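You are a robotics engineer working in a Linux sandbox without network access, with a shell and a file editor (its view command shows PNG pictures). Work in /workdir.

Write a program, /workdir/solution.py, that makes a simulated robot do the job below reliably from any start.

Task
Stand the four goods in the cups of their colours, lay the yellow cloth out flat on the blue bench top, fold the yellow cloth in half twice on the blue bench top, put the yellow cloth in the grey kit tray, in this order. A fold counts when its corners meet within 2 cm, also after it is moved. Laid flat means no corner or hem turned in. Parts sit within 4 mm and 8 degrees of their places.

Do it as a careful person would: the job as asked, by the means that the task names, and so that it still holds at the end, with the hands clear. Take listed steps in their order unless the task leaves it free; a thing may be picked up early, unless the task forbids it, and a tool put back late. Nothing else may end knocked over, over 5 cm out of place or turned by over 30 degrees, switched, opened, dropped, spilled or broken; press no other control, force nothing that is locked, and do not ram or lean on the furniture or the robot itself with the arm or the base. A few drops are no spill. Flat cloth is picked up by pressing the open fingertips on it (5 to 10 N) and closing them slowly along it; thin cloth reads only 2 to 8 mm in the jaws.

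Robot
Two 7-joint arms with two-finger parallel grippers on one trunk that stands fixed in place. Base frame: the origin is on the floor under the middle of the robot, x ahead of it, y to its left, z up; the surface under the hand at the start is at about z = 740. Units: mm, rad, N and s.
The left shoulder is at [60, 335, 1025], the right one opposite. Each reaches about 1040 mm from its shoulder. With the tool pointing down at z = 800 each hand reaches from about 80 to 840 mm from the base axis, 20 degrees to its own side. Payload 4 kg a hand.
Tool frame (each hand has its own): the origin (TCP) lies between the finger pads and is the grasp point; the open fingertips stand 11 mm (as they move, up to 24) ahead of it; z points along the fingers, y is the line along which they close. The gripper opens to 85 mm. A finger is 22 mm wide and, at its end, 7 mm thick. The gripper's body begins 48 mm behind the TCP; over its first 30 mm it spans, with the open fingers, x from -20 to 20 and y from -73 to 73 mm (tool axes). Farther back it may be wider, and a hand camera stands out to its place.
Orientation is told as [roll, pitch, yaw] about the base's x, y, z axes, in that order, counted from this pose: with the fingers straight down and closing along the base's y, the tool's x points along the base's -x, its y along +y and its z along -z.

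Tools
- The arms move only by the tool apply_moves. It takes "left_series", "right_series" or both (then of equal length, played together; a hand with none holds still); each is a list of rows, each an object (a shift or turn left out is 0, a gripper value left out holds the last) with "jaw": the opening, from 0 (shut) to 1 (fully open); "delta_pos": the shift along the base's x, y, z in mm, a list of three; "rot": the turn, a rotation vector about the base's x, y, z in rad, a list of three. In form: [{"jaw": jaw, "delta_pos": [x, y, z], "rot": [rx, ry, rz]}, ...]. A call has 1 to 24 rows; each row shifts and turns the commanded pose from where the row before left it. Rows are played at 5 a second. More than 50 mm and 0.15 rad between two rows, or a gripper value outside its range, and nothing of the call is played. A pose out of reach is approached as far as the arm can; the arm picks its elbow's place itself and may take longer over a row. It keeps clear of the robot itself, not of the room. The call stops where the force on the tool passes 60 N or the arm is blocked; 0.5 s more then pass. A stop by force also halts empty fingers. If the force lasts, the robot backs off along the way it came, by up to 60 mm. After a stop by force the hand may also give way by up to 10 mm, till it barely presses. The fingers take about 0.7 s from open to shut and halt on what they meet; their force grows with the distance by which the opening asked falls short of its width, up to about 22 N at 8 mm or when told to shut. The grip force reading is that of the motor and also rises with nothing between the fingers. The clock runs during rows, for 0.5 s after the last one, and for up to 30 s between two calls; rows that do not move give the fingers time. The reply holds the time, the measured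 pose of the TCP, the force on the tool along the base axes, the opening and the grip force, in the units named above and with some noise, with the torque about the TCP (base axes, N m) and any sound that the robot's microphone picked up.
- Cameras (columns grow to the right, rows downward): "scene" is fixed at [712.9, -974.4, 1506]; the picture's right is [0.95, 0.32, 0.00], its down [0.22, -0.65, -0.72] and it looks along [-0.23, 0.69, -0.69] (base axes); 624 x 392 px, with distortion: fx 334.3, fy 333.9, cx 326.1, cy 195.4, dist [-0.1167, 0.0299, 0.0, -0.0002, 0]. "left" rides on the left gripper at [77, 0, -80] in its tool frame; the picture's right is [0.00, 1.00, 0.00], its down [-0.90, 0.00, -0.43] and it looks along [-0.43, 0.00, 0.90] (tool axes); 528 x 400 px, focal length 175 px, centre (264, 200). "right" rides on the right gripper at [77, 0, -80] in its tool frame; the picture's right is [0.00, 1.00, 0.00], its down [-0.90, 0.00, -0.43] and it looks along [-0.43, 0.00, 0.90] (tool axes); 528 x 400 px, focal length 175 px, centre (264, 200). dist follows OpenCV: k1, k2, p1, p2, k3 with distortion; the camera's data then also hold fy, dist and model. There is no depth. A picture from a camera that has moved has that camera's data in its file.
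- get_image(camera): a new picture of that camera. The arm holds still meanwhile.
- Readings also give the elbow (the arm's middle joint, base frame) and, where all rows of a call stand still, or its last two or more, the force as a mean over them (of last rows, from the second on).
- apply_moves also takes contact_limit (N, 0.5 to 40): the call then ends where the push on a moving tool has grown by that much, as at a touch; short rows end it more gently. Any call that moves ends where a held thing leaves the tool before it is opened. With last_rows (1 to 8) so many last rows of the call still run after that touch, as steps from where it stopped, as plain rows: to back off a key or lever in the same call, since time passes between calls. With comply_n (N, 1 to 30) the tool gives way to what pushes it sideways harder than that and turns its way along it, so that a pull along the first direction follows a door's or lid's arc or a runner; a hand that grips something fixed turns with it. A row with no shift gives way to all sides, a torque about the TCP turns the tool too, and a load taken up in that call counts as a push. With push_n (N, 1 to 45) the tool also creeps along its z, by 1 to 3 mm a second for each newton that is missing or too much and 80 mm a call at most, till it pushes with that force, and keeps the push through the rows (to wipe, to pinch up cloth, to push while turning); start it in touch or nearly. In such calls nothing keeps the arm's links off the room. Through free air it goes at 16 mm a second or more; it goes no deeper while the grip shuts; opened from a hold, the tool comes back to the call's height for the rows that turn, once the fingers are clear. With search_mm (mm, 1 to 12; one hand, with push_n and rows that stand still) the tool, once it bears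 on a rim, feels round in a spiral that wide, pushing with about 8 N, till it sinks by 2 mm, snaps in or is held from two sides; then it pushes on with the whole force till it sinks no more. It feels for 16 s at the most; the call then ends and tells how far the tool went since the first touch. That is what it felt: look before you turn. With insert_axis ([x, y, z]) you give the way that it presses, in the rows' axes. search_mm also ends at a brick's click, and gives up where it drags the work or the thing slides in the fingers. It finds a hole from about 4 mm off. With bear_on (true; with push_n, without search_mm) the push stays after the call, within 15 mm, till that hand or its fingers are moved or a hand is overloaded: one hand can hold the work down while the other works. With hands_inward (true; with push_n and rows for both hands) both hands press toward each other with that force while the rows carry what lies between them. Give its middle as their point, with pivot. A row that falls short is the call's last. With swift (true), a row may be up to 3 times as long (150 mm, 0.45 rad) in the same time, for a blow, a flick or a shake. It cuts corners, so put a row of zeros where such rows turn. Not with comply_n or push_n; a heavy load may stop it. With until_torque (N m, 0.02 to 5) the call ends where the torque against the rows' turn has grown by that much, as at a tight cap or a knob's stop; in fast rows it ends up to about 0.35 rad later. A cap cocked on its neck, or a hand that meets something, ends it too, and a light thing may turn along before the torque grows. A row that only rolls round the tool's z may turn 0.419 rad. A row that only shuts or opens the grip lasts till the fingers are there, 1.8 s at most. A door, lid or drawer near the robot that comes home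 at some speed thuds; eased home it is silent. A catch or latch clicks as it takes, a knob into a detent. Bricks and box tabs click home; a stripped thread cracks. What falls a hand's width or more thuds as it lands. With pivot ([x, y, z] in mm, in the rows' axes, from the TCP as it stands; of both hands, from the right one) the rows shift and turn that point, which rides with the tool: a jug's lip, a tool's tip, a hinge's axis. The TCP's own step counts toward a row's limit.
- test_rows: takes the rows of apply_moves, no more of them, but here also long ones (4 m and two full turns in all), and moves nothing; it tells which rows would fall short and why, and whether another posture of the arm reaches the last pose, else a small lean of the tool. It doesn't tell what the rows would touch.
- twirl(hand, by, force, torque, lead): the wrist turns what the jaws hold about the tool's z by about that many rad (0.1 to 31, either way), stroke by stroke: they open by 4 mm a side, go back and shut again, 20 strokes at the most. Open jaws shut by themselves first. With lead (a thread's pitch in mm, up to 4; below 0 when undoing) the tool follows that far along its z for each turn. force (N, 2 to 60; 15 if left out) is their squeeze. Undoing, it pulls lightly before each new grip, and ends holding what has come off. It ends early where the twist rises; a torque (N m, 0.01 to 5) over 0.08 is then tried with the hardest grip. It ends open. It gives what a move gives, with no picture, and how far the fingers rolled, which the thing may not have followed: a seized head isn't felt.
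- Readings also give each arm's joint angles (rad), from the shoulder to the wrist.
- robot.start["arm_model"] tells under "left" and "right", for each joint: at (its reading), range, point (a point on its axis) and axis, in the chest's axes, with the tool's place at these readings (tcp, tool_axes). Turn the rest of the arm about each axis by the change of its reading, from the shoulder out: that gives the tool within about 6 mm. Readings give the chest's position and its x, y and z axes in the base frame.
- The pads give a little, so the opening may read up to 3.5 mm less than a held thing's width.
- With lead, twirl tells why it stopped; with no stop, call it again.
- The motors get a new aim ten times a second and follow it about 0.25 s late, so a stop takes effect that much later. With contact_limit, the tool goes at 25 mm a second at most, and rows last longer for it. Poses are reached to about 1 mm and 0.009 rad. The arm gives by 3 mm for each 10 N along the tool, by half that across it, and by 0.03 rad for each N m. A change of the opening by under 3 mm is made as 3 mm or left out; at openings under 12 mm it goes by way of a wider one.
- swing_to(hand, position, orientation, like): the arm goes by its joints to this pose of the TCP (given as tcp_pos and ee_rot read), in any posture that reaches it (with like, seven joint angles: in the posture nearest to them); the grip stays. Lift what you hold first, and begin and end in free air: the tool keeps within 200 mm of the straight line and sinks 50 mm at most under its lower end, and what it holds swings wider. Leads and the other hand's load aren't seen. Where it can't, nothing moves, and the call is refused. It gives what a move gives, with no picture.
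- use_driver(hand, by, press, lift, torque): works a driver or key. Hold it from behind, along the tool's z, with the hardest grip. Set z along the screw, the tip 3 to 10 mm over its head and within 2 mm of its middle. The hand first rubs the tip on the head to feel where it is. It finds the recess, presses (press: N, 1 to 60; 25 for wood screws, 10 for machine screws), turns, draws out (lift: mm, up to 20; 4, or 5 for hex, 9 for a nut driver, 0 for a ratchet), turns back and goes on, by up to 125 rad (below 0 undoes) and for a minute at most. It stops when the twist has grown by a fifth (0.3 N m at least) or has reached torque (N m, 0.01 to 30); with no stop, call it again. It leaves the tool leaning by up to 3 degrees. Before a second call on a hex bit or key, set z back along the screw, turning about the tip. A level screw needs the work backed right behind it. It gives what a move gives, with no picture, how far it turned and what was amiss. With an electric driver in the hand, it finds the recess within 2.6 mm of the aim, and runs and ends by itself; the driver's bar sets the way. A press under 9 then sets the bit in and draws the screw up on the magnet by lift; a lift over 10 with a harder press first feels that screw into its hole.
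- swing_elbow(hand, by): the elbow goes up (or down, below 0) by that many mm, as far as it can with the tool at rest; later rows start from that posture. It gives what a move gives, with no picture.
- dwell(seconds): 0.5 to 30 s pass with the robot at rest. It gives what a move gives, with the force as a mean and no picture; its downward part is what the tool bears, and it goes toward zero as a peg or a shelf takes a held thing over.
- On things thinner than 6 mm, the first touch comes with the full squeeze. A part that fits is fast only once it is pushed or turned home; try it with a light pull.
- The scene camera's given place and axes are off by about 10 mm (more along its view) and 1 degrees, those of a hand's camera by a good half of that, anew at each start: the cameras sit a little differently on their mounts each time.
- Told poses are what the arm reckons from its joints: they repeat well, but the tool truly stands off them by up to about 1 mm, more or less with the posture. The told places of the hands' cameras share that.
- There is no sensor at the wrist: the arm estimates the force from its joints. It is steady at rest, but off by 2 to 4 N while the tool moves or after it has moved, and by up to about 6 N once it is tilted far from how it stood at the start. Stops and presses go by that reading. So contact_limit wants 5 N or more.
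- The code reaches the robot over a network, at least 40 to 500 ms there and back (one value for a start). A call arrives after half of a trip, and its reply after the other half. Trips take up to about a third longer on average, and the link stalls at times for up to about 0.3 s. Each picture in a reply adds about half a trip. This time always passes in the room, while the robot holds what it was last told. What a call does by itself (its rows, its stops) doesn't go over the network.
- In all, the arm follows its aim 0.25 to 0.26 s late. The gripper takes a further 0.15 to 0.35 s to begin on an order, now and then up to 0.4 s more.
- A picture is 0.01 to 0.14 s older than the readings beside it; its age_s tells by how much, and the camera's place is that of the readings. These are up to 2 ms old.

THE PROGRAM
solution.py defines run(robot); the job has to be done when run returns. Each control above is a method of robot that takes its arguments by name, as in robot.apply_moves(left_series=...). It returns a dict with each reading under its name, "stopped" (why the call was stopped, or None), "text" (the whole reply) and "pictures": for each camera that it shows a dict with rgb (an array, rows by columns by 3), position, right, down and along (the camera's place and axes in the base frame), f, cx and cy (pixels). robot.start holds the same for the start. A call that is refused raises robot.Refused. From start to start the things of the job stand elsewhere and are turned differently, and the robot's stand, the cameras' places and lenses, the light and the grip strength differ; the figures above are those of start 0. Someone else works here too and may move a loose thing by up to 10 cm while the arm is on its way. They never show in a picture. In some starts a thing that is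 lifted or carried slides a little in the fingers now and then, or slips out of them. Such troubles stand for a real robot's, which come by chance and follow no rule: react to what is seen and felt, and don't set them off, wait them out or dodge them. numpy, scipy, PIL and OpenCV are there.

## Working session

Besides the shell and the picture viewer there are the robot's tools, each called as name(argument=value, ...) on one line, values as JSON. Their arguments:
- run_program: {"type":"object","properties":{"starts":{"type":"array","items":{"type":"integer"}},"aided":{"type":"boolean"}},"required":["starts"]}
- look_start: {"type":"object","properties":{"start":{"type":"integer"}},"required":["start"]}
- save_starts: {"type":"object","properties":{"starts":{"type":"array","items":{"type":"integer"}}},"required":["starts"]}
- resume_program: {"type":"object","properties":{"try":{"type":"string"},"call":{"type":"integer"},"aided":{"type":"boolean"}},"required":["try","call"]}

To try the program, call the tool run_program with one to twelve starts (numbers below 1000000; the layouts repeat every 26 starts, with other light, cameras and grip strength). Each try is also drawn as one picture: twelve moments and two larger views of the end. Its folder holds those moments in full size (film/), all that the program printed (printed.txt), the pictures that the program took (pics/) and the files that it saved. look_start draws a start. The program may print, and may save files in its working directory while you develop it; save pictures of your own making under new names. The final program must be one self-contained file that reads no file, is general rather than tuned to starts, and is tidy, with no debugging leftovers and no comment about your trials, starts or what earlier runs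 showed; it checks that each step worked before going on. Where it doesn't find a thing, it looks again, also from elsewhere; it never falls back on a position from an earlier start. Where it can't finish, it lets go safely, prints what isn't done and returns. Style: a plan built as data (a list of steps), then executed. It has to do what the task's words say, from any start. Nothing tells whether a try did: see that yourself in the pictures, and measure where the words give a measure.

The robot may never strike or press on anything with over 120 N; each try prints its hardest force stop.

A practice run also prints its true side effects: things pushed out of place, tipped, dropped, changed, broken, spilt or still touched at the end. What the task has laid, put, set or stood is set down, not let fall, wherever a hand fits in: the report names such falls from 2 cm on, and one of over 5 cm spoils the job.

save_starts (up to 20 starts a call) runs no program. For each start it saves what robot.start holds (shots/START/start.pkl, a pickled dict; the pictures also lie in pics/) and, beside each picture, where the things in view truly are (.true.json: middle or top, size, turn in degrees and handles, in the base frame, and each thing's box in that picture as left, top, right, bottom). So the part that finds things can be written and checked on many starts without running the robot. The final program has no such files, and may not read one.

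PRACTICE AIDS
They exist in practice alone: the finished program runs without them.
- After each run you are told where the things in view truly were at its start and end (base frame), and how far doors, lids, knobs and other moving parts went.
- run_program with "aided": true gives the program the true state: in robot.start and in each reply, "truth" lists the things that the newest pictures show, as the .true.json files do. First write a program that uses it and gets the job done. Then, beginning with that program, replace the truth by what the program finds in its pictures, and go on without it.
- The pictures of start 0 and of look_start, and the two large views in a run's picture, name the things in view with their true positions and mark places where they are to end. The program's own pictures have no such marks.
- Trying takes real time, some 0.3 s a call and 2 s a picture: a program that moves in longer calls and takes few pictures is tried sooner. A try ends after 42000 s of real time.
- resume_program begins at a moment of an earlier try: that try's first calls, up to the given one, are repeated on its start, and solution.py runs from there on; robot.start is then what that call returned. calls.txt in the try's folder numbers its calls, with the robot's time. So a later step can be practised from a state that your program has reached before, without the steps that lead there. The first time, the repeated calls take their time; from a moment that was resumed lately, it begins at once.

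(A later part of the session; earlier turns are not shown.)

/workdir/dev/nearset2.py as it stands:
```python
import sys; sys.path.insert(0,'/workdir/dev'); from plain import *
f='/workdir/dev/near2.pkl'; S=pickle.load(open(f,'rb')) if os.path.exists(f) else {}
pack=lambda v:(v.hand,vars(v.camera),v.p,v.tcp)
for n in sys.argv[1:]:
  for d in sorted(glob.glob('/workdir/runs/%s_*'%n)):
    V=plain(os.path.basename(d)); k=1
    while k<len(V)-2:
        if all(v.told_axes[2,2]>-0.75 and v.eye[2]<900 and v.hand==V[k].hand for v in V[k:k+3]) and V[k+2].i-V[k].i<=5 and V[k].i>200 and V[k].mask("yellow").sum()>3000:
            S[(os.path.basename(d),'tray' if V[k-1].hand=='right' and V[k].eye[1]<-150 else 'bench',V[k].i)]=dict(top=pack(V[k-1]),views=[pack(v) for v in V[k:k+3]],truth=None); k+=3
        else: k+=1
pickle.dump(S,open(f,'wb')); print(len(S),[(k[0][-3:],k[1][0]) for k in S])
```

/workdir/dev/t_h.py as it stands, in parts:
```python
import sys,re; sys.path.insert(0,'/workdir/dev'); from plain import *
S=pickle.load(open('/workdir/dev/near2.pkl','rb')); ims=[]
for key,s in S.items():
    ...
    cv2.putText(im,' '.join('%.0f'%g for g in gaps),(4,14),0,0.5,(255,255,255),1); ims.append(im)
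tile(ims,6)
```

run_program(starts=[205,206,207,208,209,210,211,212,213,218])

```text
start 205: the program ran to its end; ended at 623 s after 321 calls; force stops 0; side effects: none; picture: runs/110_start205/film.png
truly, at the start (base frame, mm): teal spray bottle middle [598.0, -187.0, 794.0], turned 101.0 degrees; orange keyboard brush middle [448.0, 2.0, 779.0], turned -44.0 degrees; red air blower middle [463.0, -69.0, 796.0], turned 69.0 degrees; purple swab tube middle [518.0, 19.0, 786.0], turned -38.0 degrees; yellow cloth middle [469.0, 121.0, 763.0], its own corners [[434.0, 86.0, 741.0], [513.0, 37.0, 741.0], [439.0, 61.0, 777.0], [493.0, 231.0, 741.0]], 21% lying open; blue bench top top [505.0, -5.0, 740.0], turned -90.0 degrees; grey kit tray top [379.0, -295.0, 744.0], turned -90.0 degrees; grey kit tray middle [415.0, -295.0, 755.0], turned -90.0 degrees
truly, at the end (base frame, mm): teal spray bottle middle [521.0, -215.0, 798.0], turned 99.0 degrees; orange keyboard brush middle [521.0, -266.0, 783.0], turned 3.0 degrees; red air blower middle [520.0, -319.0, 800.0], turned 49.0 degrees; purple swab tube middle [522.0, -376.0, 790.0], turned -81.0 degrees; yellow cloth middle [389.0, -301.0, 748.0], its own corners [[459.0, -381.0, 749.0], [460.0, -380.0, 748.0], [458.0, -378.0, 755.0], [460.0, -377.0, 752.0]], 26% lying open; blue bench top top [505.0, -5.0, 740.0], turned -90.0 degrees; grey kit tray top [379.0, -295.0, 744.0], turned -90.0 degrees; grey kit tray middle [415.0, -295.0, 755.0], turned -90.0 degrees; red scrap tray middle [485.0, -770.0, 754.0], turned -90.0 degrees
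Done: find the bench and the tray (at 15 s).
Done: stand the four goods in their cups (at 143 s).
Done: lay the cloth out flat (at 317 s).
Done: fold the cloth in half (at 349 s).
Done: fold the cloth in half again (at 464 s).
The corners appear 7 mm apart.
Done: see that the corners meet (at 495 s).
The corners appear 7 mm apart.
Done: put the cloth in the tray (at 609 s).
Done: check the tray and stand clear (at 623 s).

start 206: the program ran to its end; ended at 4602 s after 1944 calls; force stops 0; side effects: none; picture: runs/110_start206/film.png
truly, at the start (base frame, mm): teal spray bottle middle [471.0, -70.0, 794.0], turned -177.0 degrees; orange keyboard brush middle [714.0, -108.0, 779.0], turned 0.0 degrees; red air blower middle [630.0, -66.0, 796.0], turned 92.0 degrees; purple swab tube middle [348.0, -77.0, 786.0], turned -4.0 degrees; yellow cloth middle [514.0, 134.0, 763.0], its own corners [[487.0, 98.0, 741.0], [572.0, 66.0, 741.0], [498.0, 63.0, 767.0], [513.0, 243.0, 744.0]], 20% lying open; blue bench top top [505.0, -5.0, 740.0], turned -90.0 degrees; grey kit tray top [379.0, -295.0, 744.0], turned -90.0 degrees; grey kit tray middle [415.0, -295.0, 755.0], turned -90.0 degrees
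truly, at the end (base frame, mm): teal spray bottle middle [522.0, -217.0, 798.0], turned 165.0 degrees; orange keyboard brush middle [522.0, -268.0, 783.0], turned -164.0 degrees; red air blower middle [521.0, -321.0, 800.0], turned 80.0 degrees; purple swab tube middle [522.0, -377.0, 790.0], turned -51.0 degrees; yellow cloth middle [386.0, -296.0, 749.0], its own corners [[460.0, -384.0, 747.0], [460.0, -360.0, 750.0], [453.0, -363.0, 752.0], [467.0, -372.0, 746.0]], 27% lying open; blue bench top top [505.0, -5.0, 740.0], turned -90.0 degrees; grey kit tray top [379.0, -296.0, 744.0], turned -90.0 degrees; grey kit tray middle [415.0, -296.0, 755.0], turned -90.0 degrees; red scrap tray middle [485.0, -770.0, 754.0], turned -90.0 degrees
Done: find the bench and the tray (at 21 s).
Done: stand the four goods in their cups (at 177 s).
Done: lay the cloth out flat (at 963 s).
Done: fold the cloth in half (at 1001 s).
Done: fold the cloth in half again (at 1141 s).
The corners appear 1 mm apart.
Could not see that the corners meet: the folded cloth is rumpled.
The cloth needs another try: the cloth slipped out of the fingers.
Done: lay the cloth out flat (at 1527 s).
Done: fold the cloth in half (at 1560 s).
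Done: fold the cloth in half again (at 1676 s).
The corners appear 21 mm apart.
Could not see that the corners meet: the corners do not meet.
Done: lay the cloth out flat (at 2072 s).
Done: fold the cloth in half (at 2104 s).
Done: fold the cloth in half again (at 2220 s).
The corners appear 12 mm apart.
Done: see that the corners meet (at 2253 s).
Could not put the cloth in the tray: the folds are uneven.
The cloth needs another try: stopped in row 22 (left hand): the arm was blocked (upper arm on something outside); the commanded pose is now the measured one.
Done: lay the cloth out flat (at 2958 s).
Done: fold the cloth in half (at 2985 s).
Done: fold the cloth in half again (at 3104 s).
The corners appear 17 mm apart.
Done: see that the corners meet (at 3137 s).
Could not put the cloth in the tray: the folds are uneven.
Done: lay the cloth out flat (at 3764 s).
Done: fold the cloth in half (at 3795 s).
Done: fold the cloth in half again (at 3917 s).
The corners appear 6 mm apart.
Done: see that the corners meet (at 3952 s).
Could not put the cloth in the tray: the folds are uneven.
Done: lay the cloth out flat (at 4273 s).
Done: fold the cloth in half (at 4304 s).
Done: fold the cloth in half again (at 4429 s).
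The corners appear 15 mm apart.
Done: see that the corners meet (at 4466 s).
The corners appear 13 mm apart.
Done: put the cloth in the tray (at 4587 s).
Done: check the tray and stand clear (at 4602 s).

start 207: the program ran to its end; ended at 569 s after 317 calls; force stops 0; side effects: none; picture: runs/110_start207/film.png
truly, at the start (base frame, mm): teal spray bottle middle [426.0, -55.0, 794.0], turned -140.0 degrees; orange keyboard brush middle [329.0, -99.0, 779.0], turned 132.0 degrees; red air blower middle [557.0, -50.0, 796.0], turned -161.0 degrees; purple swab tube middle [594.0, -117.0, 786.0], turned -71.0 degrees; yellow cloth middle [474.0, 126.0, 760.0], its own corners [[427.0, 109.0, 741.0], [503.0, 40.0, 741.0], [518.0, 88.0, 787.0], [533.0, 276.0, 743.0]], 26% lying open; blue bench top top [505.0, -5.0, 740.0], turned -90.0 degrees; grey kit tray top [379.0, -295.0, 744.0], turned -90.0 degrees; grey kit tray middle [415.0, -295.0, 755.0], turned -90.0 degrees
truly, at the end (base frame, mm): teal spray bottle middle [522.0, -215.0, 798.0], turned -162.0 degrees; orange keyboard brush middle [522.0, -266.0, 783.0], turned 99.0 degrees; red air blower middle [520.0, -320.0, 800.0], turned 171.0 degrees; purple swab tube middle [522.0, -376.0, 790.0], turned -133.0 degrees; yellow cloth middle [388.0, -300.0, 749.0], its own corners [[455.0, -378.0, 748.0], [454.0, -379.0, 751.0], [467.0, -369.0, 745.0], [459.0, -382.0, 745.0]], 27% lying open; blue bench top top [505.0, -5.0, 740.0], turned -90.0 degrees; grey kit tray top [379.0, -295.0, 744.0], turned -90.0 degrees; grey kit tray middle [415.0, -295.0, 755.0], turned -90.0 degrees; red scrap tray middle [485.0, -770.0, 754.0], turned -90.0 degrees
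Done: find the bench and the tray (at 12 s).
Done: stand the four goods in their cups (at 126 s).
Done: lay the cloth out flat (at 268 s).
Done: fold the cloth in half (at 296 s).
Done: fold the cloth in half again (at 410 s).
The corners appear 12 mm apart.
Done: see that the corners meet (at 441 s).
The corners appear 17 mm apart.
Done: put the cloth in the tray (at 556 s).
Done: check the tray and stand clear (at 569 s).

start 208: the program ran to its end; ended at 1089 s after 461 calls; force stops 0; side effects: none; picture: runs/110_start208/film.png
truly, at the start (base frame, mm): teal spray bottle middle [541.0, -56.0, 794.0], turned -56.0 degrees; orange keyboard brush middle [745.0, -133.0, 779.0], turned 116.0 degrees; red air blower middle [387.0, -106.0, 796.0], turned -158.0 degrees; purple swab tube middle [469.0, -104.0, 786.0], turned 141.0 degrees; yellow cloth middle [554.0, 109.0, 761.0], its own corners [[528.0, 75.0, 741.0], [626.0, 55.0, 741.0], [534.0, 49.0, 741.0], [510.0, 249.0, 741.0]], 24% lying open; blue bench top top [555.0, -55.0, 740.0], turned -90.0 degrees; grey kit tray top [429.0, -345.0, 744.0], turned -90.0 degrees; grey kit tray middle [465.0, -345.0, 755.0], turned -90.0 degrees
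truly, at the end (base frame, mm): teal spray bottle middle [572.0, -267.0, 798.0], turned -78.0 degrees; orange keyboard brush middle [571.0, -315.0, 783.0], turned 147.0 degrees; red air blower middle [571.0, -369.0, 800.0], turned 1.0 degrees; purple swab tube middle [571.0, -427.0, 790.0], turned 147.0 degrees; yellow cloth middle [441.0, -347.0, 748.0], its own corners [[515.0, -413.0, 757.0], [513.0, -416.0, 757.0], [512.0, -422.0, 747.0], [514.0, -424.0, 745.0]], 26% lying open; blue bench top top [555.0, -55.0, 740.0], turned -90.0 degrees; grey kit tray top [429.0, -345.0, 744.0], turned -90.0 degrees; grey kit tray middle [465.0, -345.0, 755.0], turned -90.0 degrees; red scrap tray middle [535.0, -820.0, 754.0], turned -90.0 degrees
Done: find the bench and the tray (at 24 s).
Done: stand the four goods in their cups (at 210 s).
Done: lay the cloth out flat (at 378 s).
Done: fold the cloth in half (at 413 s).
Done: fold the cloth in half again (at 554 s).
The corners appear 19 mm apart.
Could not see that the corners meet: the corners do not meet.
Done: lay the cloth out flat (at 754 s).
Done: fold the cloth in half (at 786 s).
Done: fold the cloth in half again (at 910 s).
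The corners appear 15 mm apart.
Done: see that the corners meet (at 949 s).
The corners appear 16 mm apart.
Done: put the cloth in the tray (at 1073 s).
Done: check the tray and stand clear (at 1089 s).

start 209: the program ran to its end; ended at 1497 s after 652 calls; force stops 0; side effects: none; picture: runs/110_start209/film.png
truly, at the start (base frame, mm): teal spray bottle middle [861.0, -117.0, 794.0], turned 150.0 degrees; orange keyboard brush middle [639.0, -76.0, 779.0], turned 112.0 degrees; red air blower middle [539.0, -30.0, 796.0], turned -55.0 degrees; purple swab tube middle [643.0, -129.0, 786.0], turned 140.0 degrees; yellow cloth middle [659.0, 122.0, 765.0], its own corners [[613.0, 96.0, 741.0], [697.0, 53.0, 741.0], [611.0, 76.0, 775.0], [702.0, 255.0, 743.0]], 23% lying open; blue bench top top [705.0, -5.0, 740.0], turned -90.0 degrees; grey kit tray top [579.0, -295.0, 744.0], turned -90.0 degrees; grey kit tray middle [615.0, -295.0, 755.0], turned -90.0 degrees
truly, at the end (base frame, mm): teal spray bottle middle [720.0, -216.0, 798.0], turned 20.0 degrees; orange keyboard brush middle [722.0, -267.0, 783.0], turned 106.0 degrees; red air blower middle [721.0, -320.0, 800.0], turned -75.0 degrees; purple swab tube middle [722.0, -377.0, 790.0], turned 117.0 degrees; yellow cloth middle [589.0, -302.0, 749.0], its own corners [[662.0, -376.0, 750.0], [666.0, -373.0, 749.0], [664.0, -376.0, 748.0], [664.0, -369.0, 751.0]], 25% lying open; blue bench top top [705.0, -5.0, 740.0], turned -90.0 degrees; grey kit tray top [579.0, -295.0, 744.0], turned -90.0 degrees; grey kit tray middle [615.0, -295.0, 755.0], turned -90.0 degrees; red scrap tray middle [685.0, -770.0, 754.0], turned -90.0 degrees
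Done: find the bench and the tray (at 19 s).
Done: stand the four goods in their cups (at 220 s).
Done: lay the cloth out flat (at 412 s).
Done: fold the cloth in half (at 442 s).
Done: fold the cloth in half again (at 547 s).
The corners appear 5 mm apart.
Done: see that the corners meet (at 579 s).
Could not put the cloth in the tray: the folds are uneven.
Done: lay the cloth out flat (at 867 s).
Done: fold the cloth in half (at 898 s).
Done: fold the cloth in half again (at 998 s).
The corners appear 5 mm apart.
Could not see that the corners meet: the folded cloth is rumpled.
Done: lay the cloth out flat (at 1187 s).
Done: fold the cloth in half (at 1226 s).
Done: fold the cloth in half again (at 1329 s).
The corners appear 6 mm apart.
Done: see that the corners meet (at 1362 s).
The corners appear 8 mm apart.
Done: put the cloth in the tray (at 1479 s).
Done: check the tray and stand clear (at 1496 s).

start 210: the program ran to its end; ended at 2039 s after 1037 calls; force stops 0; side effects: none; picture: runs/110_start210/film.png
truly, at the start (base frame, mm): teal spray bottle middle [706.0, -3.0, 794.0], turned -160.0 degrees; orange keyboard brush middle [465.0, -101.0, 779.0], turned 68.0 degrees; red air blower middle [715.0, -242.0, 796.0], turned 25.0 degrees; purple swab tube middle [556.0, -35.0, 786.0], turned 19.0 degrees; yellow cloth middle [611.0, 158.0, 766.0], its own corners [[584.0, 125.0, 741.0], [682.0, 102.0, 741.0], [579.0, 91.0, 774.0], [604.0, 272.0, 742.0]], 19% lying open; blue bench top top [605.0, -5.0, 740.0], turned -90.0 degrees; grey kit tray top [479.0, -295.0, 744.0], turned -90.0 degrees; grey kit tray middle [515.0, -295.0, 755.0], turned -90.0 degrees
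truly, at the end (base frame, mm): teal spray bottle middle [621.0, -217.0, 798.0], turned -116.0 degrees; orange keyboard brush middle [621.0, -266.0, 783.0], turned 46.0 degrees; red air blower middle [622.0, -320.0, 800.0], turned -137.0 degrees; purple swab tube middle [621.0, -377.0, 790.0], turned -50.0 degrees; yellow cloth middle [490.0, -302.0, 748.0], its own corners [[566.0, -372.0, 749.0], [567.0, -374.0, 753.0], [564.0, -372.0, 754.0], [552.0, -357.0, 763.0]], 27% lying open; blue bench top top [605.0, -5.0, 740.0], turned -90.0 degrees; grey kit tray top [479.0, -295.0, 744.0], turned -90.0 degrees; grey kit tray middle [515.0, -295.0, 755.0], turned -90.0 degrees; red scrap tray middle [585.0, -770.0, 754.0], turned -90.0 degrees
Done: find the bench and the tray (at 14 s).
The swab tube needs another try: it slid in the fingers.
The spray bottle needs another try: stopped in row 19 (right hand): the held thing left the tool; the commanded pose is now the measured one.
Done: stand the four goods in their cups (at 241 s).
Done: lay the cloth out flat (at 537 s).
Done: fold the cloth in half (at 565 s).
Done: fold the cloth in half again (at 668 s).
The corners appear 9 mm apart.
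Done: see that the corners meet (at 695 s).
The corners appear 18 mm apart.
Could not put the cloth in the tray: the corners do not meet.
Done: lay the cloth out flat (at 1026 s).
Done: fold the cloth in half (at 1054 s).
Could not fold the cloth in half again: stopped in row 3 (left hand): the held thing left the tool; the commanded pose is now the measured one.
Done: fold the cloth in half again (at 1213 s).
The corners appear 0 mm apart.
Could not see that the corners meet: the folded cloth is rumpled.
Done: lay the cloth out flat (at 1405 s).
Done: fold the cloth in half (at 1434 s).
Done: fold the cloth in half again (at 1549 s).
The corners appear 22 mm apart.
Could not see that the corners meet: the corners do not meet.
Done: lay the cloth out flat (at 1758 s).
Done: fold the cloth in half (at 1786 s).
Done: fold the cloth in half again (at 1887 s).
The corners appear 2 mm apart.
Done: see that the corners meet (at 1914 s).
The corners appear 17 mm apart.
Done: put the cloth in the tray (at 2024 s).
Done: check the tray and stand clear (at 2039 s).

start 211: the program ran to its end; ended at 989 s after 468 calls; force stops 0; side effects: none; picture: runs/110_start211/film.png
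truly, at the start (base frame, mm): teal spray bottle middle [714.0, -79.0, 794.0], turned 163.0 degrees; orange keyboard brush middle [592.0, -41.0, 779.0], turned 65.0 degrees; red air blower middle [823.0, -162.0, 796.0], turned 114.0 degrees; purple swab tube middle [428.0, -155.0, 786.0], turned -10.0 degrees; yellow cloth middle [603.0, 101.0, 760.0], its own corners [[558.0, 76.0, 741.0], [634.0, 20.0, 741.0], [564.0, 50.0, 765.0], [645.0, 255.0, 742.0]], 24% lying open; blue bench top top [655.0, -55.0, 740.0], turned -90.0 degrees; grey kit tray top [529.0, -345.0, 744.0], turned -90.0 degrees; grey kit tray middle [565.0, -345.0, 755.0], turned -90.0 degrees
truly, at the end (base frame, mm): teal spray bottle middle [672.0, -267.0, 798.0], turned -13.0 degrees; orange keyboard brush middle [672.0, -316.0, 783.0], turned 37.0 degrees; red air blower middle [672.0, -369.0, 800.0], turned -50.0 degrees; purple swab tube middle [672.0, -427.0, 790.0], turned -16.0 degrees; yellow cloth middle [536.0, -346.0, 748.0], its own corners [[608.0, -424.0, 747.0], [609.0, -414.0, 755.0], [613.0, -415.0, 750.0], [613.0, -413.0, 747.0]], 26% lying open; blue bench top top [655.0, -55.0, 740.0], turned -90.0 degrees; grey kit tray top [529.0, -345.0, 744.0], turned -90.0 degrees; grey kit tray middle [565.0, -345.0, 755.0], turned -90.0 degrees
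Done: find the bench and the tray (at 24 s).
The swab tube needs another try: it slid in the fingers.
Done: stand the four goods in their cups (at 266 s).
Done: lay the cloth out flat (at 680 s).
Done: fold the cloth in half (at 716 s).
Done: fold the cloth in half again (at 820 s).
The corners appear 5 mm apart.
Done: see that the corners meet (at 853 s).
The corners appear 15 mm apart.
Done: put the cloth in the tray (at 967 s).
Done: check the tray and stand clear (at 989 s).

start 212: the program ran to its end; ended at 2899 s after 1362 calls; force stops 0; side effects: none; picture: runs/110_start212/film.png
truly, at the start (base frame, mm): teal spray bottle middle [599.0, -152.0, 794.0], turned 38.0 degrees; orange keyboard brush middle [658.0, -190.0, 779.0], turned -27.0 degrees; red air blower middle [806.0, -264.0, 796.0], turned 120.0 degrees; purple swab tube middle [409.0, -172.0, 786.0], turned -106.0 degrees; yellow cloth middle [564.0, 165.0, 763.0], its own corners [[519.0, 130.0, 741.0], [600.0, 76.0, 741.0], [526.0, 100.0, 776.0], [579.0, 299.0, 742.0]], 22% lying open; blue bench top top [655.0, -55.0, 740.0], turned -90.0 degrees; grey kit tray top [529.0, -345.0, 744.0], turned -90.0 degrees; grey kit tray middle [565.0, -345.0, 755.0], turned -90.0 degrees
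truly, at the end (base frame, mm): teal spray bottle middle [671.0, -265.0, 798.0], turned 26.0 degrees; orange keyboard brush middle [672.0, -316.0, 783.0], turned -37.0 degrees; red air blower middle [671.0, -370.0, 800.0], turned -61.0 degrees; purple swab tube middle [671.0, -426.0, 790.0], turned -124.0 degrees; yellow cloth middle [540.0, -349.0, 749.0], its own corners [[607.0, -433.0, 749.0], [617.0, -420.0, 746.0], [609.0, -429.0, 754.0], [611.0, -423.0, 749.0]], 26% lying open; blue bench top top [655.0, -55.0, 740.0], turned -90.0 degrees; grey kit tray top [529.0, -345.0, 744.0], turned -90.0 degrees; grey kit tray middle [565.0, -345.0, 755.0], turned -90.0 degrees
Done: find the bench and the tray (at 15 s).
The swab tube needs another try: it slid in the fingers.
Done: stand the four goods in their cups (at 192 s).
Done: lay the cloth out flat (at 507 s).
Done: fold the cloth in half (at 536 s).
Done: fold the cloth in half again (at 625 s).
The corners appear 19 mm apart.
Could not see that the corners meet: the corners do not meet.
Done: lay the cloth out flat (at 878 s).
Done: fold the cloth in half (at 908 s).
Done: fold the cloth in half again (at 998 s).
The corners appear 13 mm apart.
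Could not see that the corners meet: the folded cloth is rumpled.
Done: lay the cloth out flat (at 1522 s).
Done: fold the cloth in half (at 1550 s).
Done: fold the cloth in half again (at 1644 s).
The corners appear 4 mm apart.
Done: see that the corners meet (at 1672 s).
The corners appear 21 mm apart.
Could not put the cloth in the tray: the corners do not meet.
Done: lay the cloth out flat (at 2630 s).
Done: fold the cloth in half (at 2658 s).
Done: fold the cloth in half again (at 2753 s).
The corners appear 11 mm apart.
Done: see that the corners meet (at 2780 s).
The corners appear 14 mm apart.
Done: put the cloth in the tray (at 2884 s).
Done: check the tray and stand clear (at 2899 s).

start 213: the program ran to its end; ended at 880 s after 464 calls; force stops 0; side effects: none; picture: runs/110_start213/film.png
truly, at the start (base frame, mm): teal spray bottle middle [696.0, -45.0, 794.0], turned -1.0 degrees; orange keyboard brush middle [619.0, -188.0, 779.0], turned 175.0 degrees; red air blower middle [736.0, -174.0, 796.0], turned -34.0 degrees; purple swab tube middle [586.0, -87.0, 786.0], turned 108.0 degrees; yellow cloth middle [653.0, 75.0, 765.0], its own corners [[601.0, 59.0, 741.0], [674.0, 0.0, 741.0], [605.0, -6.0, 758.0], [733.0, 206.0, 743.0]], 20% lying open; blue bench top top [705.0, -55.0, 740.0], turned -90.0 degrees; grey kit tray top [579.0, -345.0, 744.0], turned -90.0 degrees; grey kit tray middle [615.0, -345.0, 755.0], turned -90.0 degrees
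truly, at the end (base frame, mm): teal spray bottle middle [721.0, -266.0, 798.0], turned 25.0 degrees; orange keyboard brush middle [721.0, -317.0, 783.0], turned 162.0 degrees; red air blower middle [721.0, -370.0, 800.0], turned -74.0 degrees; purple swab tube middle [721.0, -426.0, 790.0], turned 75.0 degrees; yellow cloth middle [589.0, -353.0, 748.0], its own corners [[662.0, -425.0, 750.0], [668.0, -425.0, 748.0], [670.0, -424.0, 747.0], [661.0, -419.0, 757.0]], 27% lying open; blue bench top top [705.0, -55.0, 740.0], turned -90.0 degrees; grey kit tray top [579.0, -345.0, 744.0], turned -90.0 degrees; grey kit tray middle [615.0, -345.0, 755.0], turned -90.0 degrees
Done: find the bench and the tray (at 13 s).
Done: stand the four goods in their cups (at 166 s).
The cloth needs another try: the cloth slipped out of the fingers.
Done: lay the cloth out flat (at 598 s).
Done: fold the cloth in half (at 628 s).
Done: fold the cloth in half again (at 733 s).
The corners appear 5 mm apart.
Done: see that the corners meet (at 761 s).
The corners appear 15 mm apart.
Done: put the cloth in the tray (at 866 s).
Done: check the tray and stand clear (at 880 s).

start 218: the program ran to its end; ended at 3933 s after 1716 calls; force stops 0; side effects: none; picture: runs/110_start218/film.png
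truly, at the start (base frame, mm): teal spray bottle middle [559.0, -45.0, 794.0], turned -119.0 degrees; orange keyboard brush middle [581.0, -260.0, 779.0], turned -64.0 degrees; red air blower middle [701.0, -128.0, 796.0], turned -79.0 degrees; purple swab tube middle [526.0, -177.0, 786.0], turned 121.0 degrees; yellow cloth middle [436.0, 216.0, 761.0], its own corners [[386.0, 187.0, 741.0], [467.0, 135.0, 741.0], [378.0, 168.0, 741.0], [481.0, 339.0, 741.0]], 22% lying open; blue bench top top [505.0, -5.0, 740.0], turned -90.0 degrees; grey kit tray top [362.0, -72.0, 744.0], turned -174.0 degrees; grey kit tray middle [366.0, -108.0, 755.0], turned -174.0 degrees
truly, at the end (base frame, mm): teal spray bottle middle [457.0, -205.0, 798.0], turned -85.0 degrees; orange keyboard brush middle [407.0, -211.0, 783.0], turned -51.0 degrees; red air blower middle [352.0, -217.0, 800.0], turned -167.0 degrees; purple swab tube middle [296.0, -222.0, 790.0], turned 116.0 degrees; yellow cloth middle [416.0, 222.0, 745.0], its own corners [[323.0, 177.0, 752.0], [325.0, 191.0, 745.0], [328.0, 171.0, 745.0], [329.0, 172.0, 741.0]], 26% lying open; blue bench top top [505.0, -5.0, 740.0], turned -90.0 degrees; grey kit tray top [362.0, -73.0, 744.0], turned -174.0 degrees; red scrap tray middle [485.0, -770.0, 754.0], turned -90.0 degrees; grey kit tray middle [366.0, -108.0, 755.0], turned -174.0 degrees
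Done: find the bench and the tray (at 20 s).
Done: stand the four goods in their cups (at 170 s).
Done: lay the cloth out flat (at 813 s).
Done: fold the cloth in half (at 849 s).
Done: fold the cloth in half again (at 963 s).
The corners appear 7 mm apart.
Could not see that the corners meet: the folded cloth is rumpled.
Done: lay the cloth out flat (at 1342 s).
Done: fold the cloth in half (at 1377 s).
Done: fold the cloth in half again (at 1486 s).
The corners appear 21 mm apart.
Could not see that the corners meet: the corners do not meet.
Done: lay the cloth out flat (at 1816 s).
Done: fold the cloth in half (at 1853 s).
Done: fold the cloth in half again (at 1968 s).
The corners appear 30 mm apart.
Could not see that the corners meet: the corners do not meet.
Done: lay the cloth out flat (at 2373 s).
Done: fold the cloth in half (at 2408 s).
Done: fold the cloth in half again (at 2522 s).
The corners appear 2 mm apart.
Could not see that the corners meet: the folded cloth is rumpled.
Done: lay the cloth out flat (at 2701 s).
Done: fold the cloth in half (at 2737 s).
Done: fold the cloth in half again (at 2851 s).
The corners appear 18 mm apart.
Could not see that the corners meet: the corners do not meet.
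Done: lay the cloth out flat (at 3046 s).
Done: fold the cloth in half (at 3076 s).
Done: fold the cloth in half again (at 3194 s).
The corners appear 10 mm apart.
Done: see that the corners meet (at 3228 s).
The corners appear 30 mm apart.
Could not put the cloth in the tray: the corners do not meet.
Done: lay the cloth out flat (at 3729 s).
Done: fold the cloth in half (at 3766 s).
Done: fold the cloth in half again (at 3886 s).
The corners appear 19 mm apart.
Could not see that the corners meet: the corners do not meet.
Not done: see that the corners meet; put the cloth in the tray; check the tray and stand clear.
```

```bash
cd /workdir && cp solution.py solution_run110.py
python3 dev/nearset2.py 110 | cut -c1-10; python3 dev/t_h.py '110.*bench'
```

```text
77 [('193'
```

View /workdir/view/a.png

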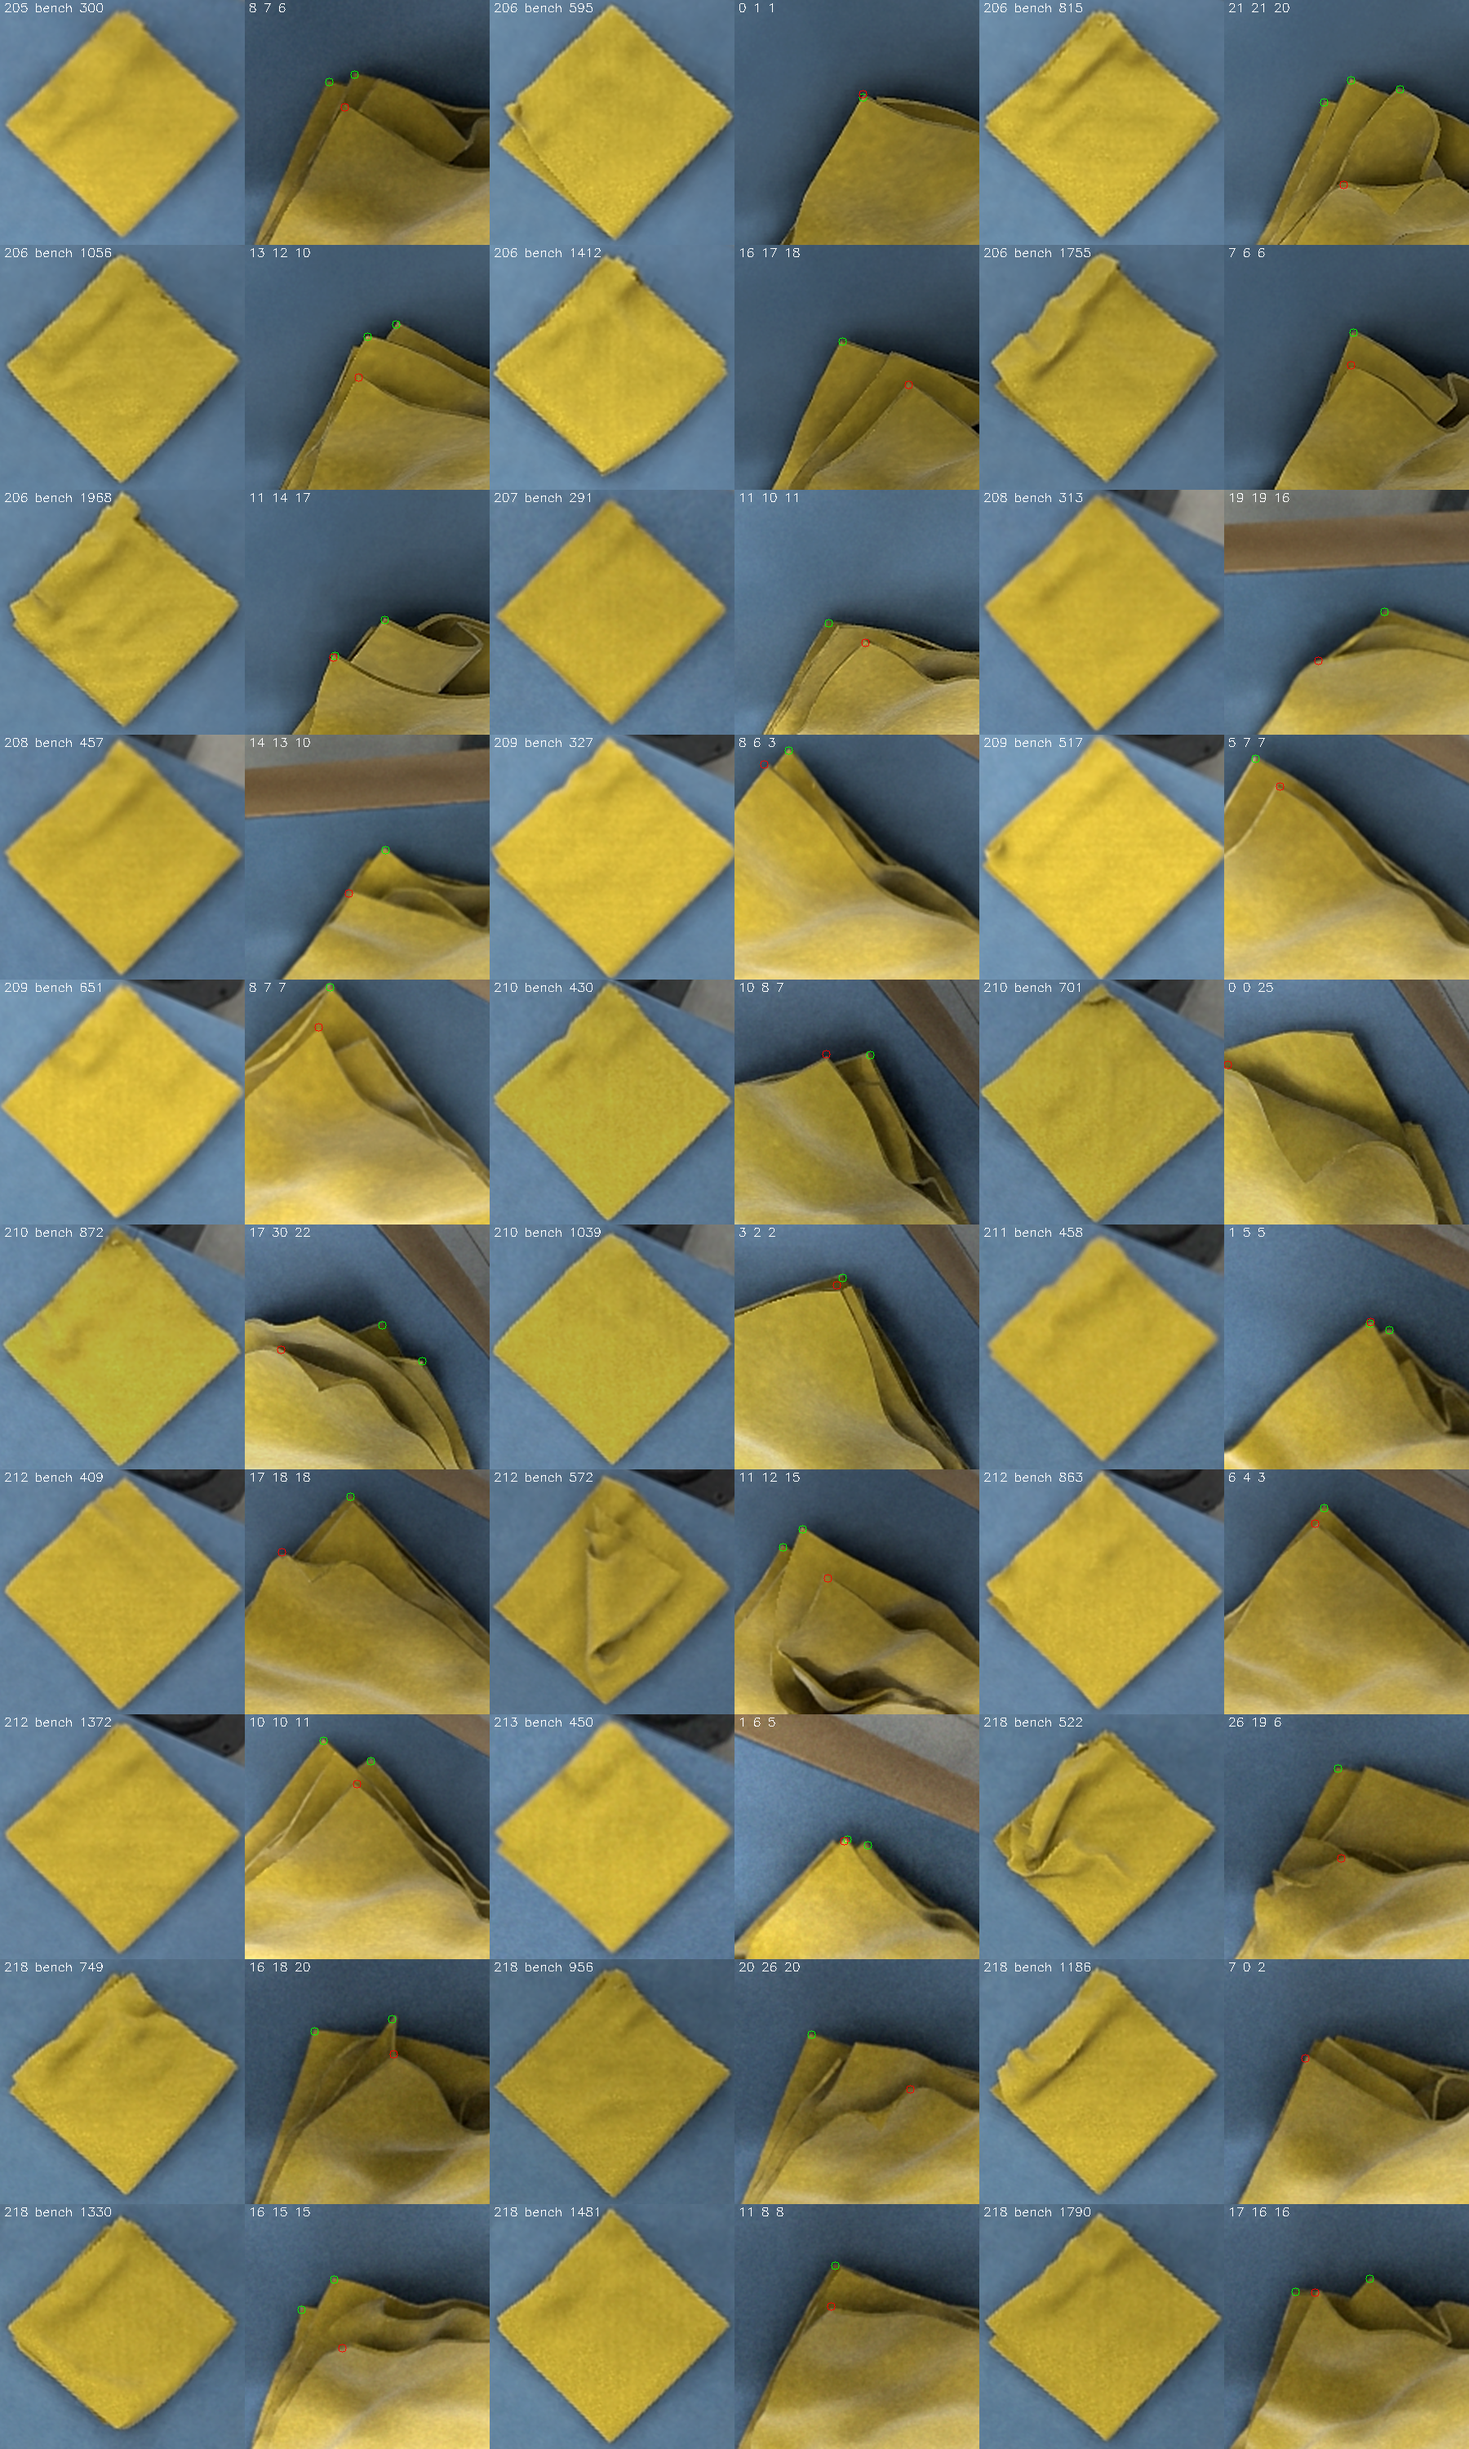

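```bash
cd /workdir && sed -e "s#near2.pkl#near.pkl#; s/Z=300/Z=235/; s/tile(ims,6)/tile(ims,8)/" dev/t_h.py > dev/t_h1.py && python3 dev/t_h1.py bench
```

```text
(no output)
```

View /workdir/view/a.png

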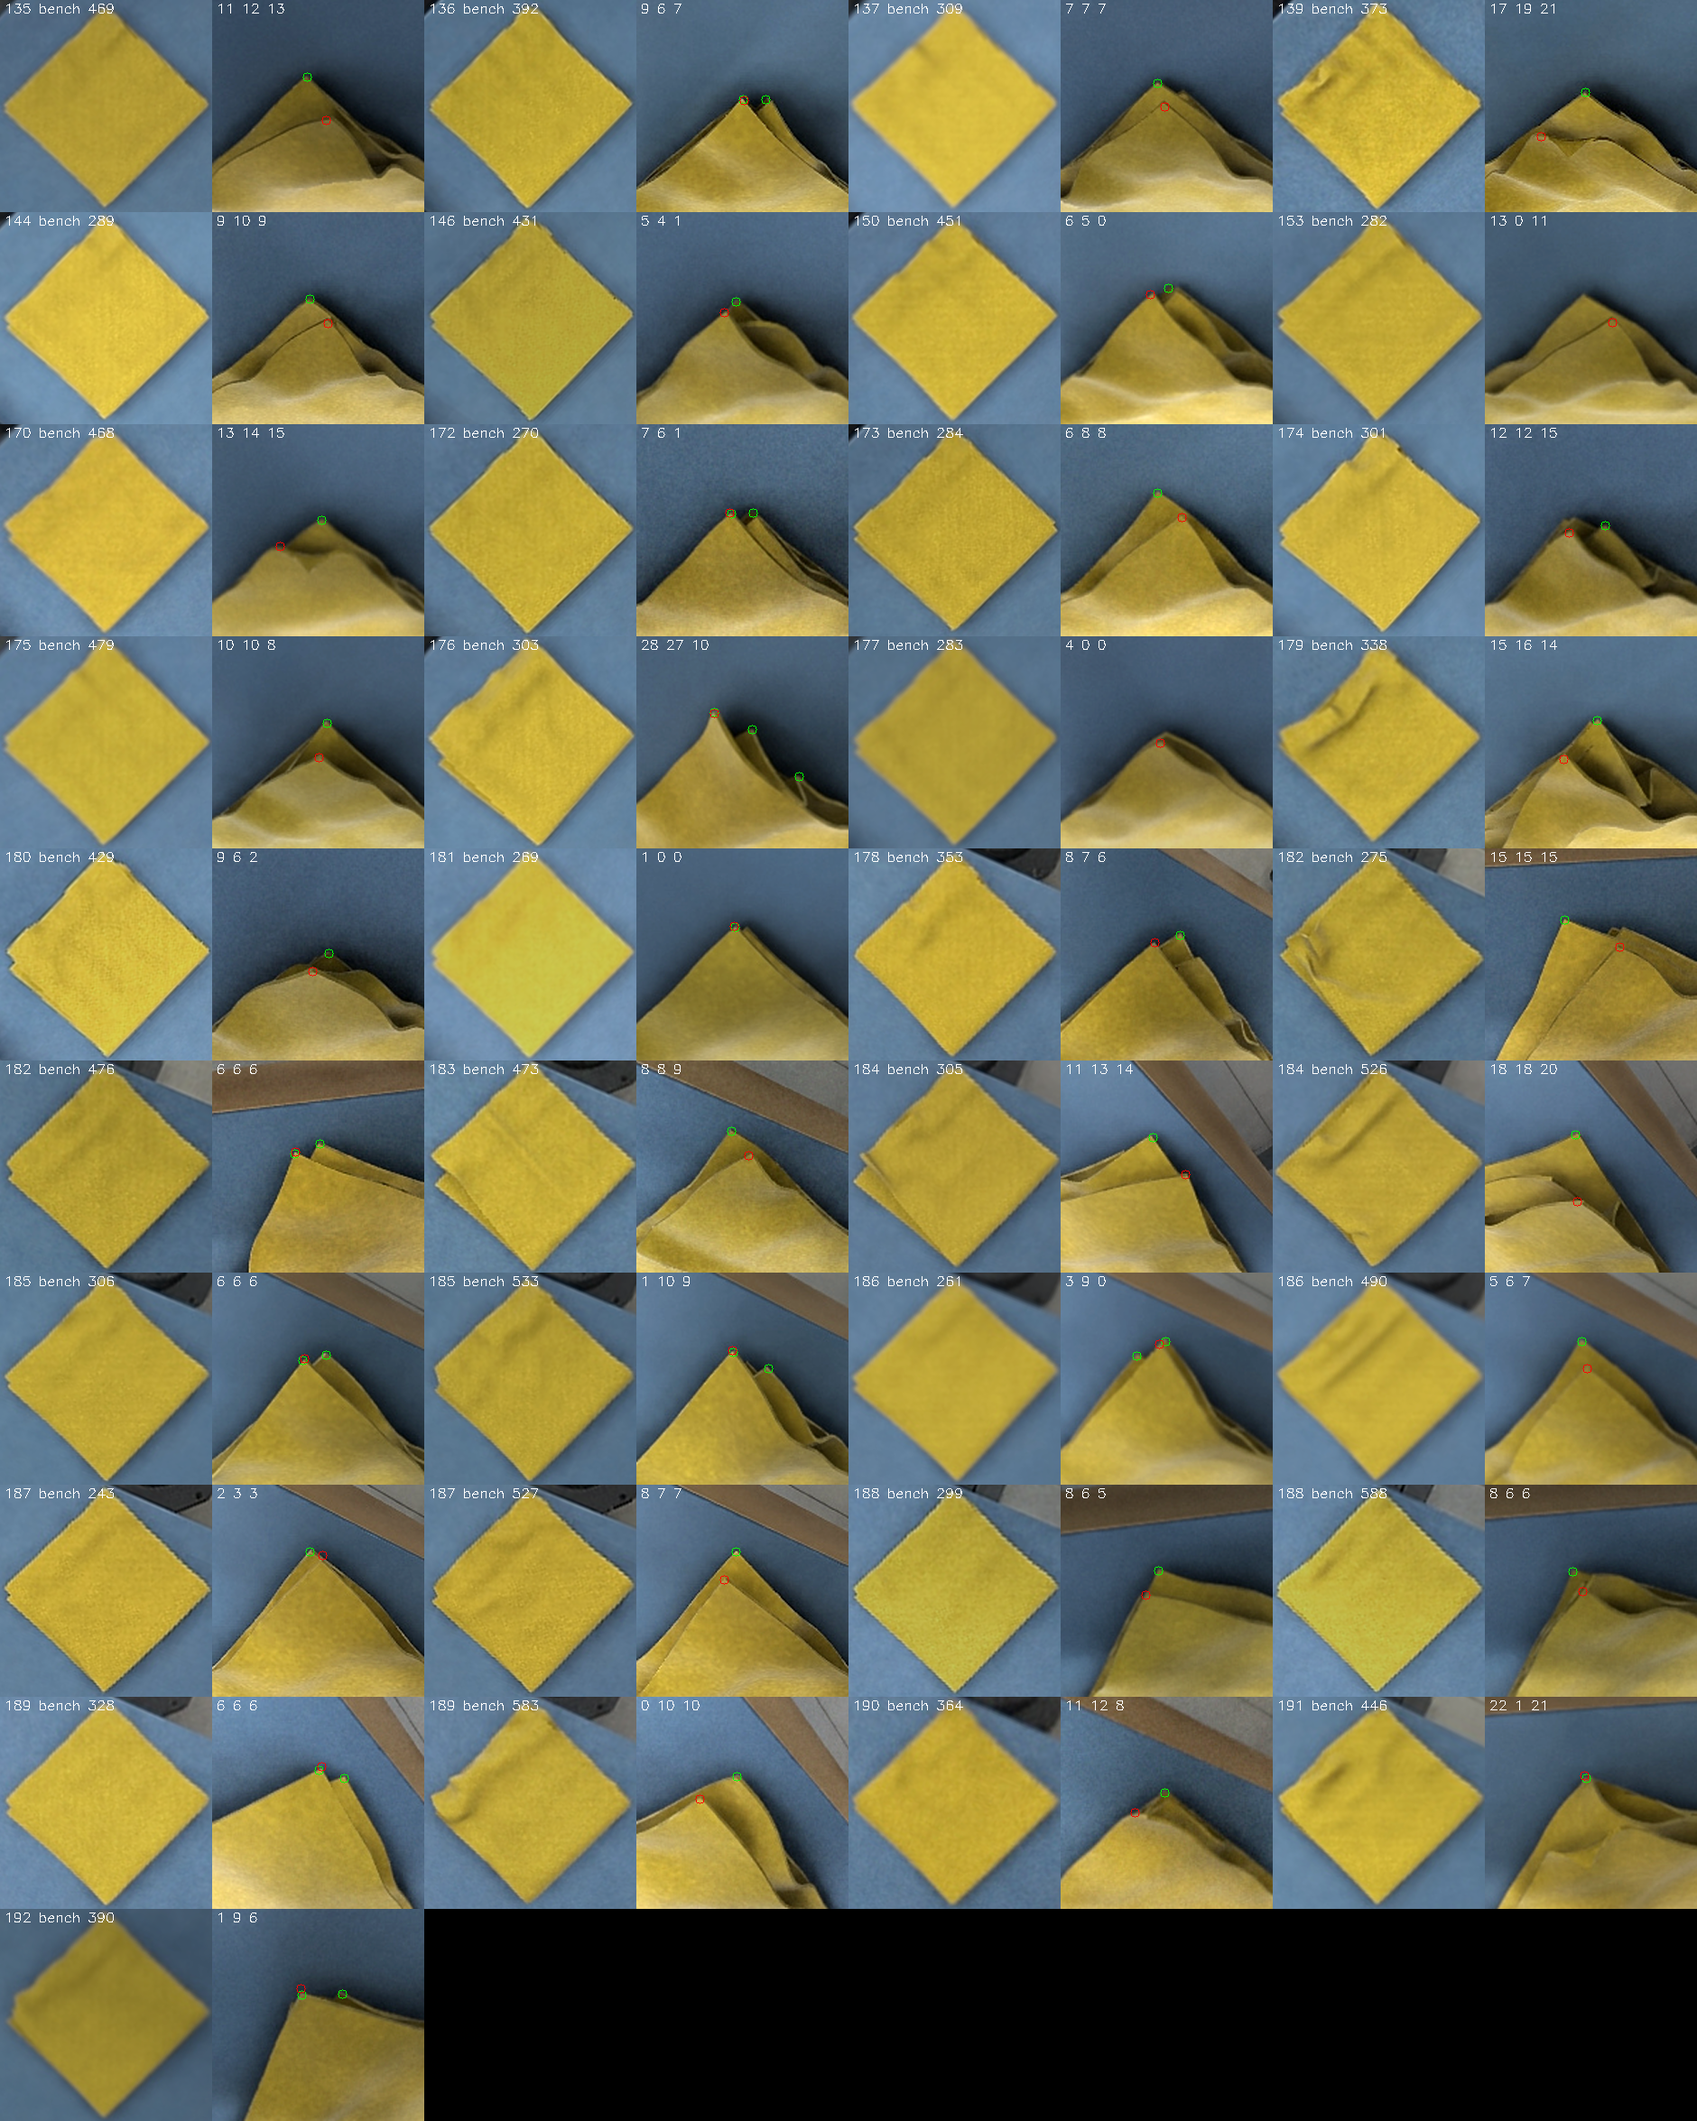

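```bash
cd /workdir; python3 dev/t_h.py '110.*tray'
```

```text
(no output)
```

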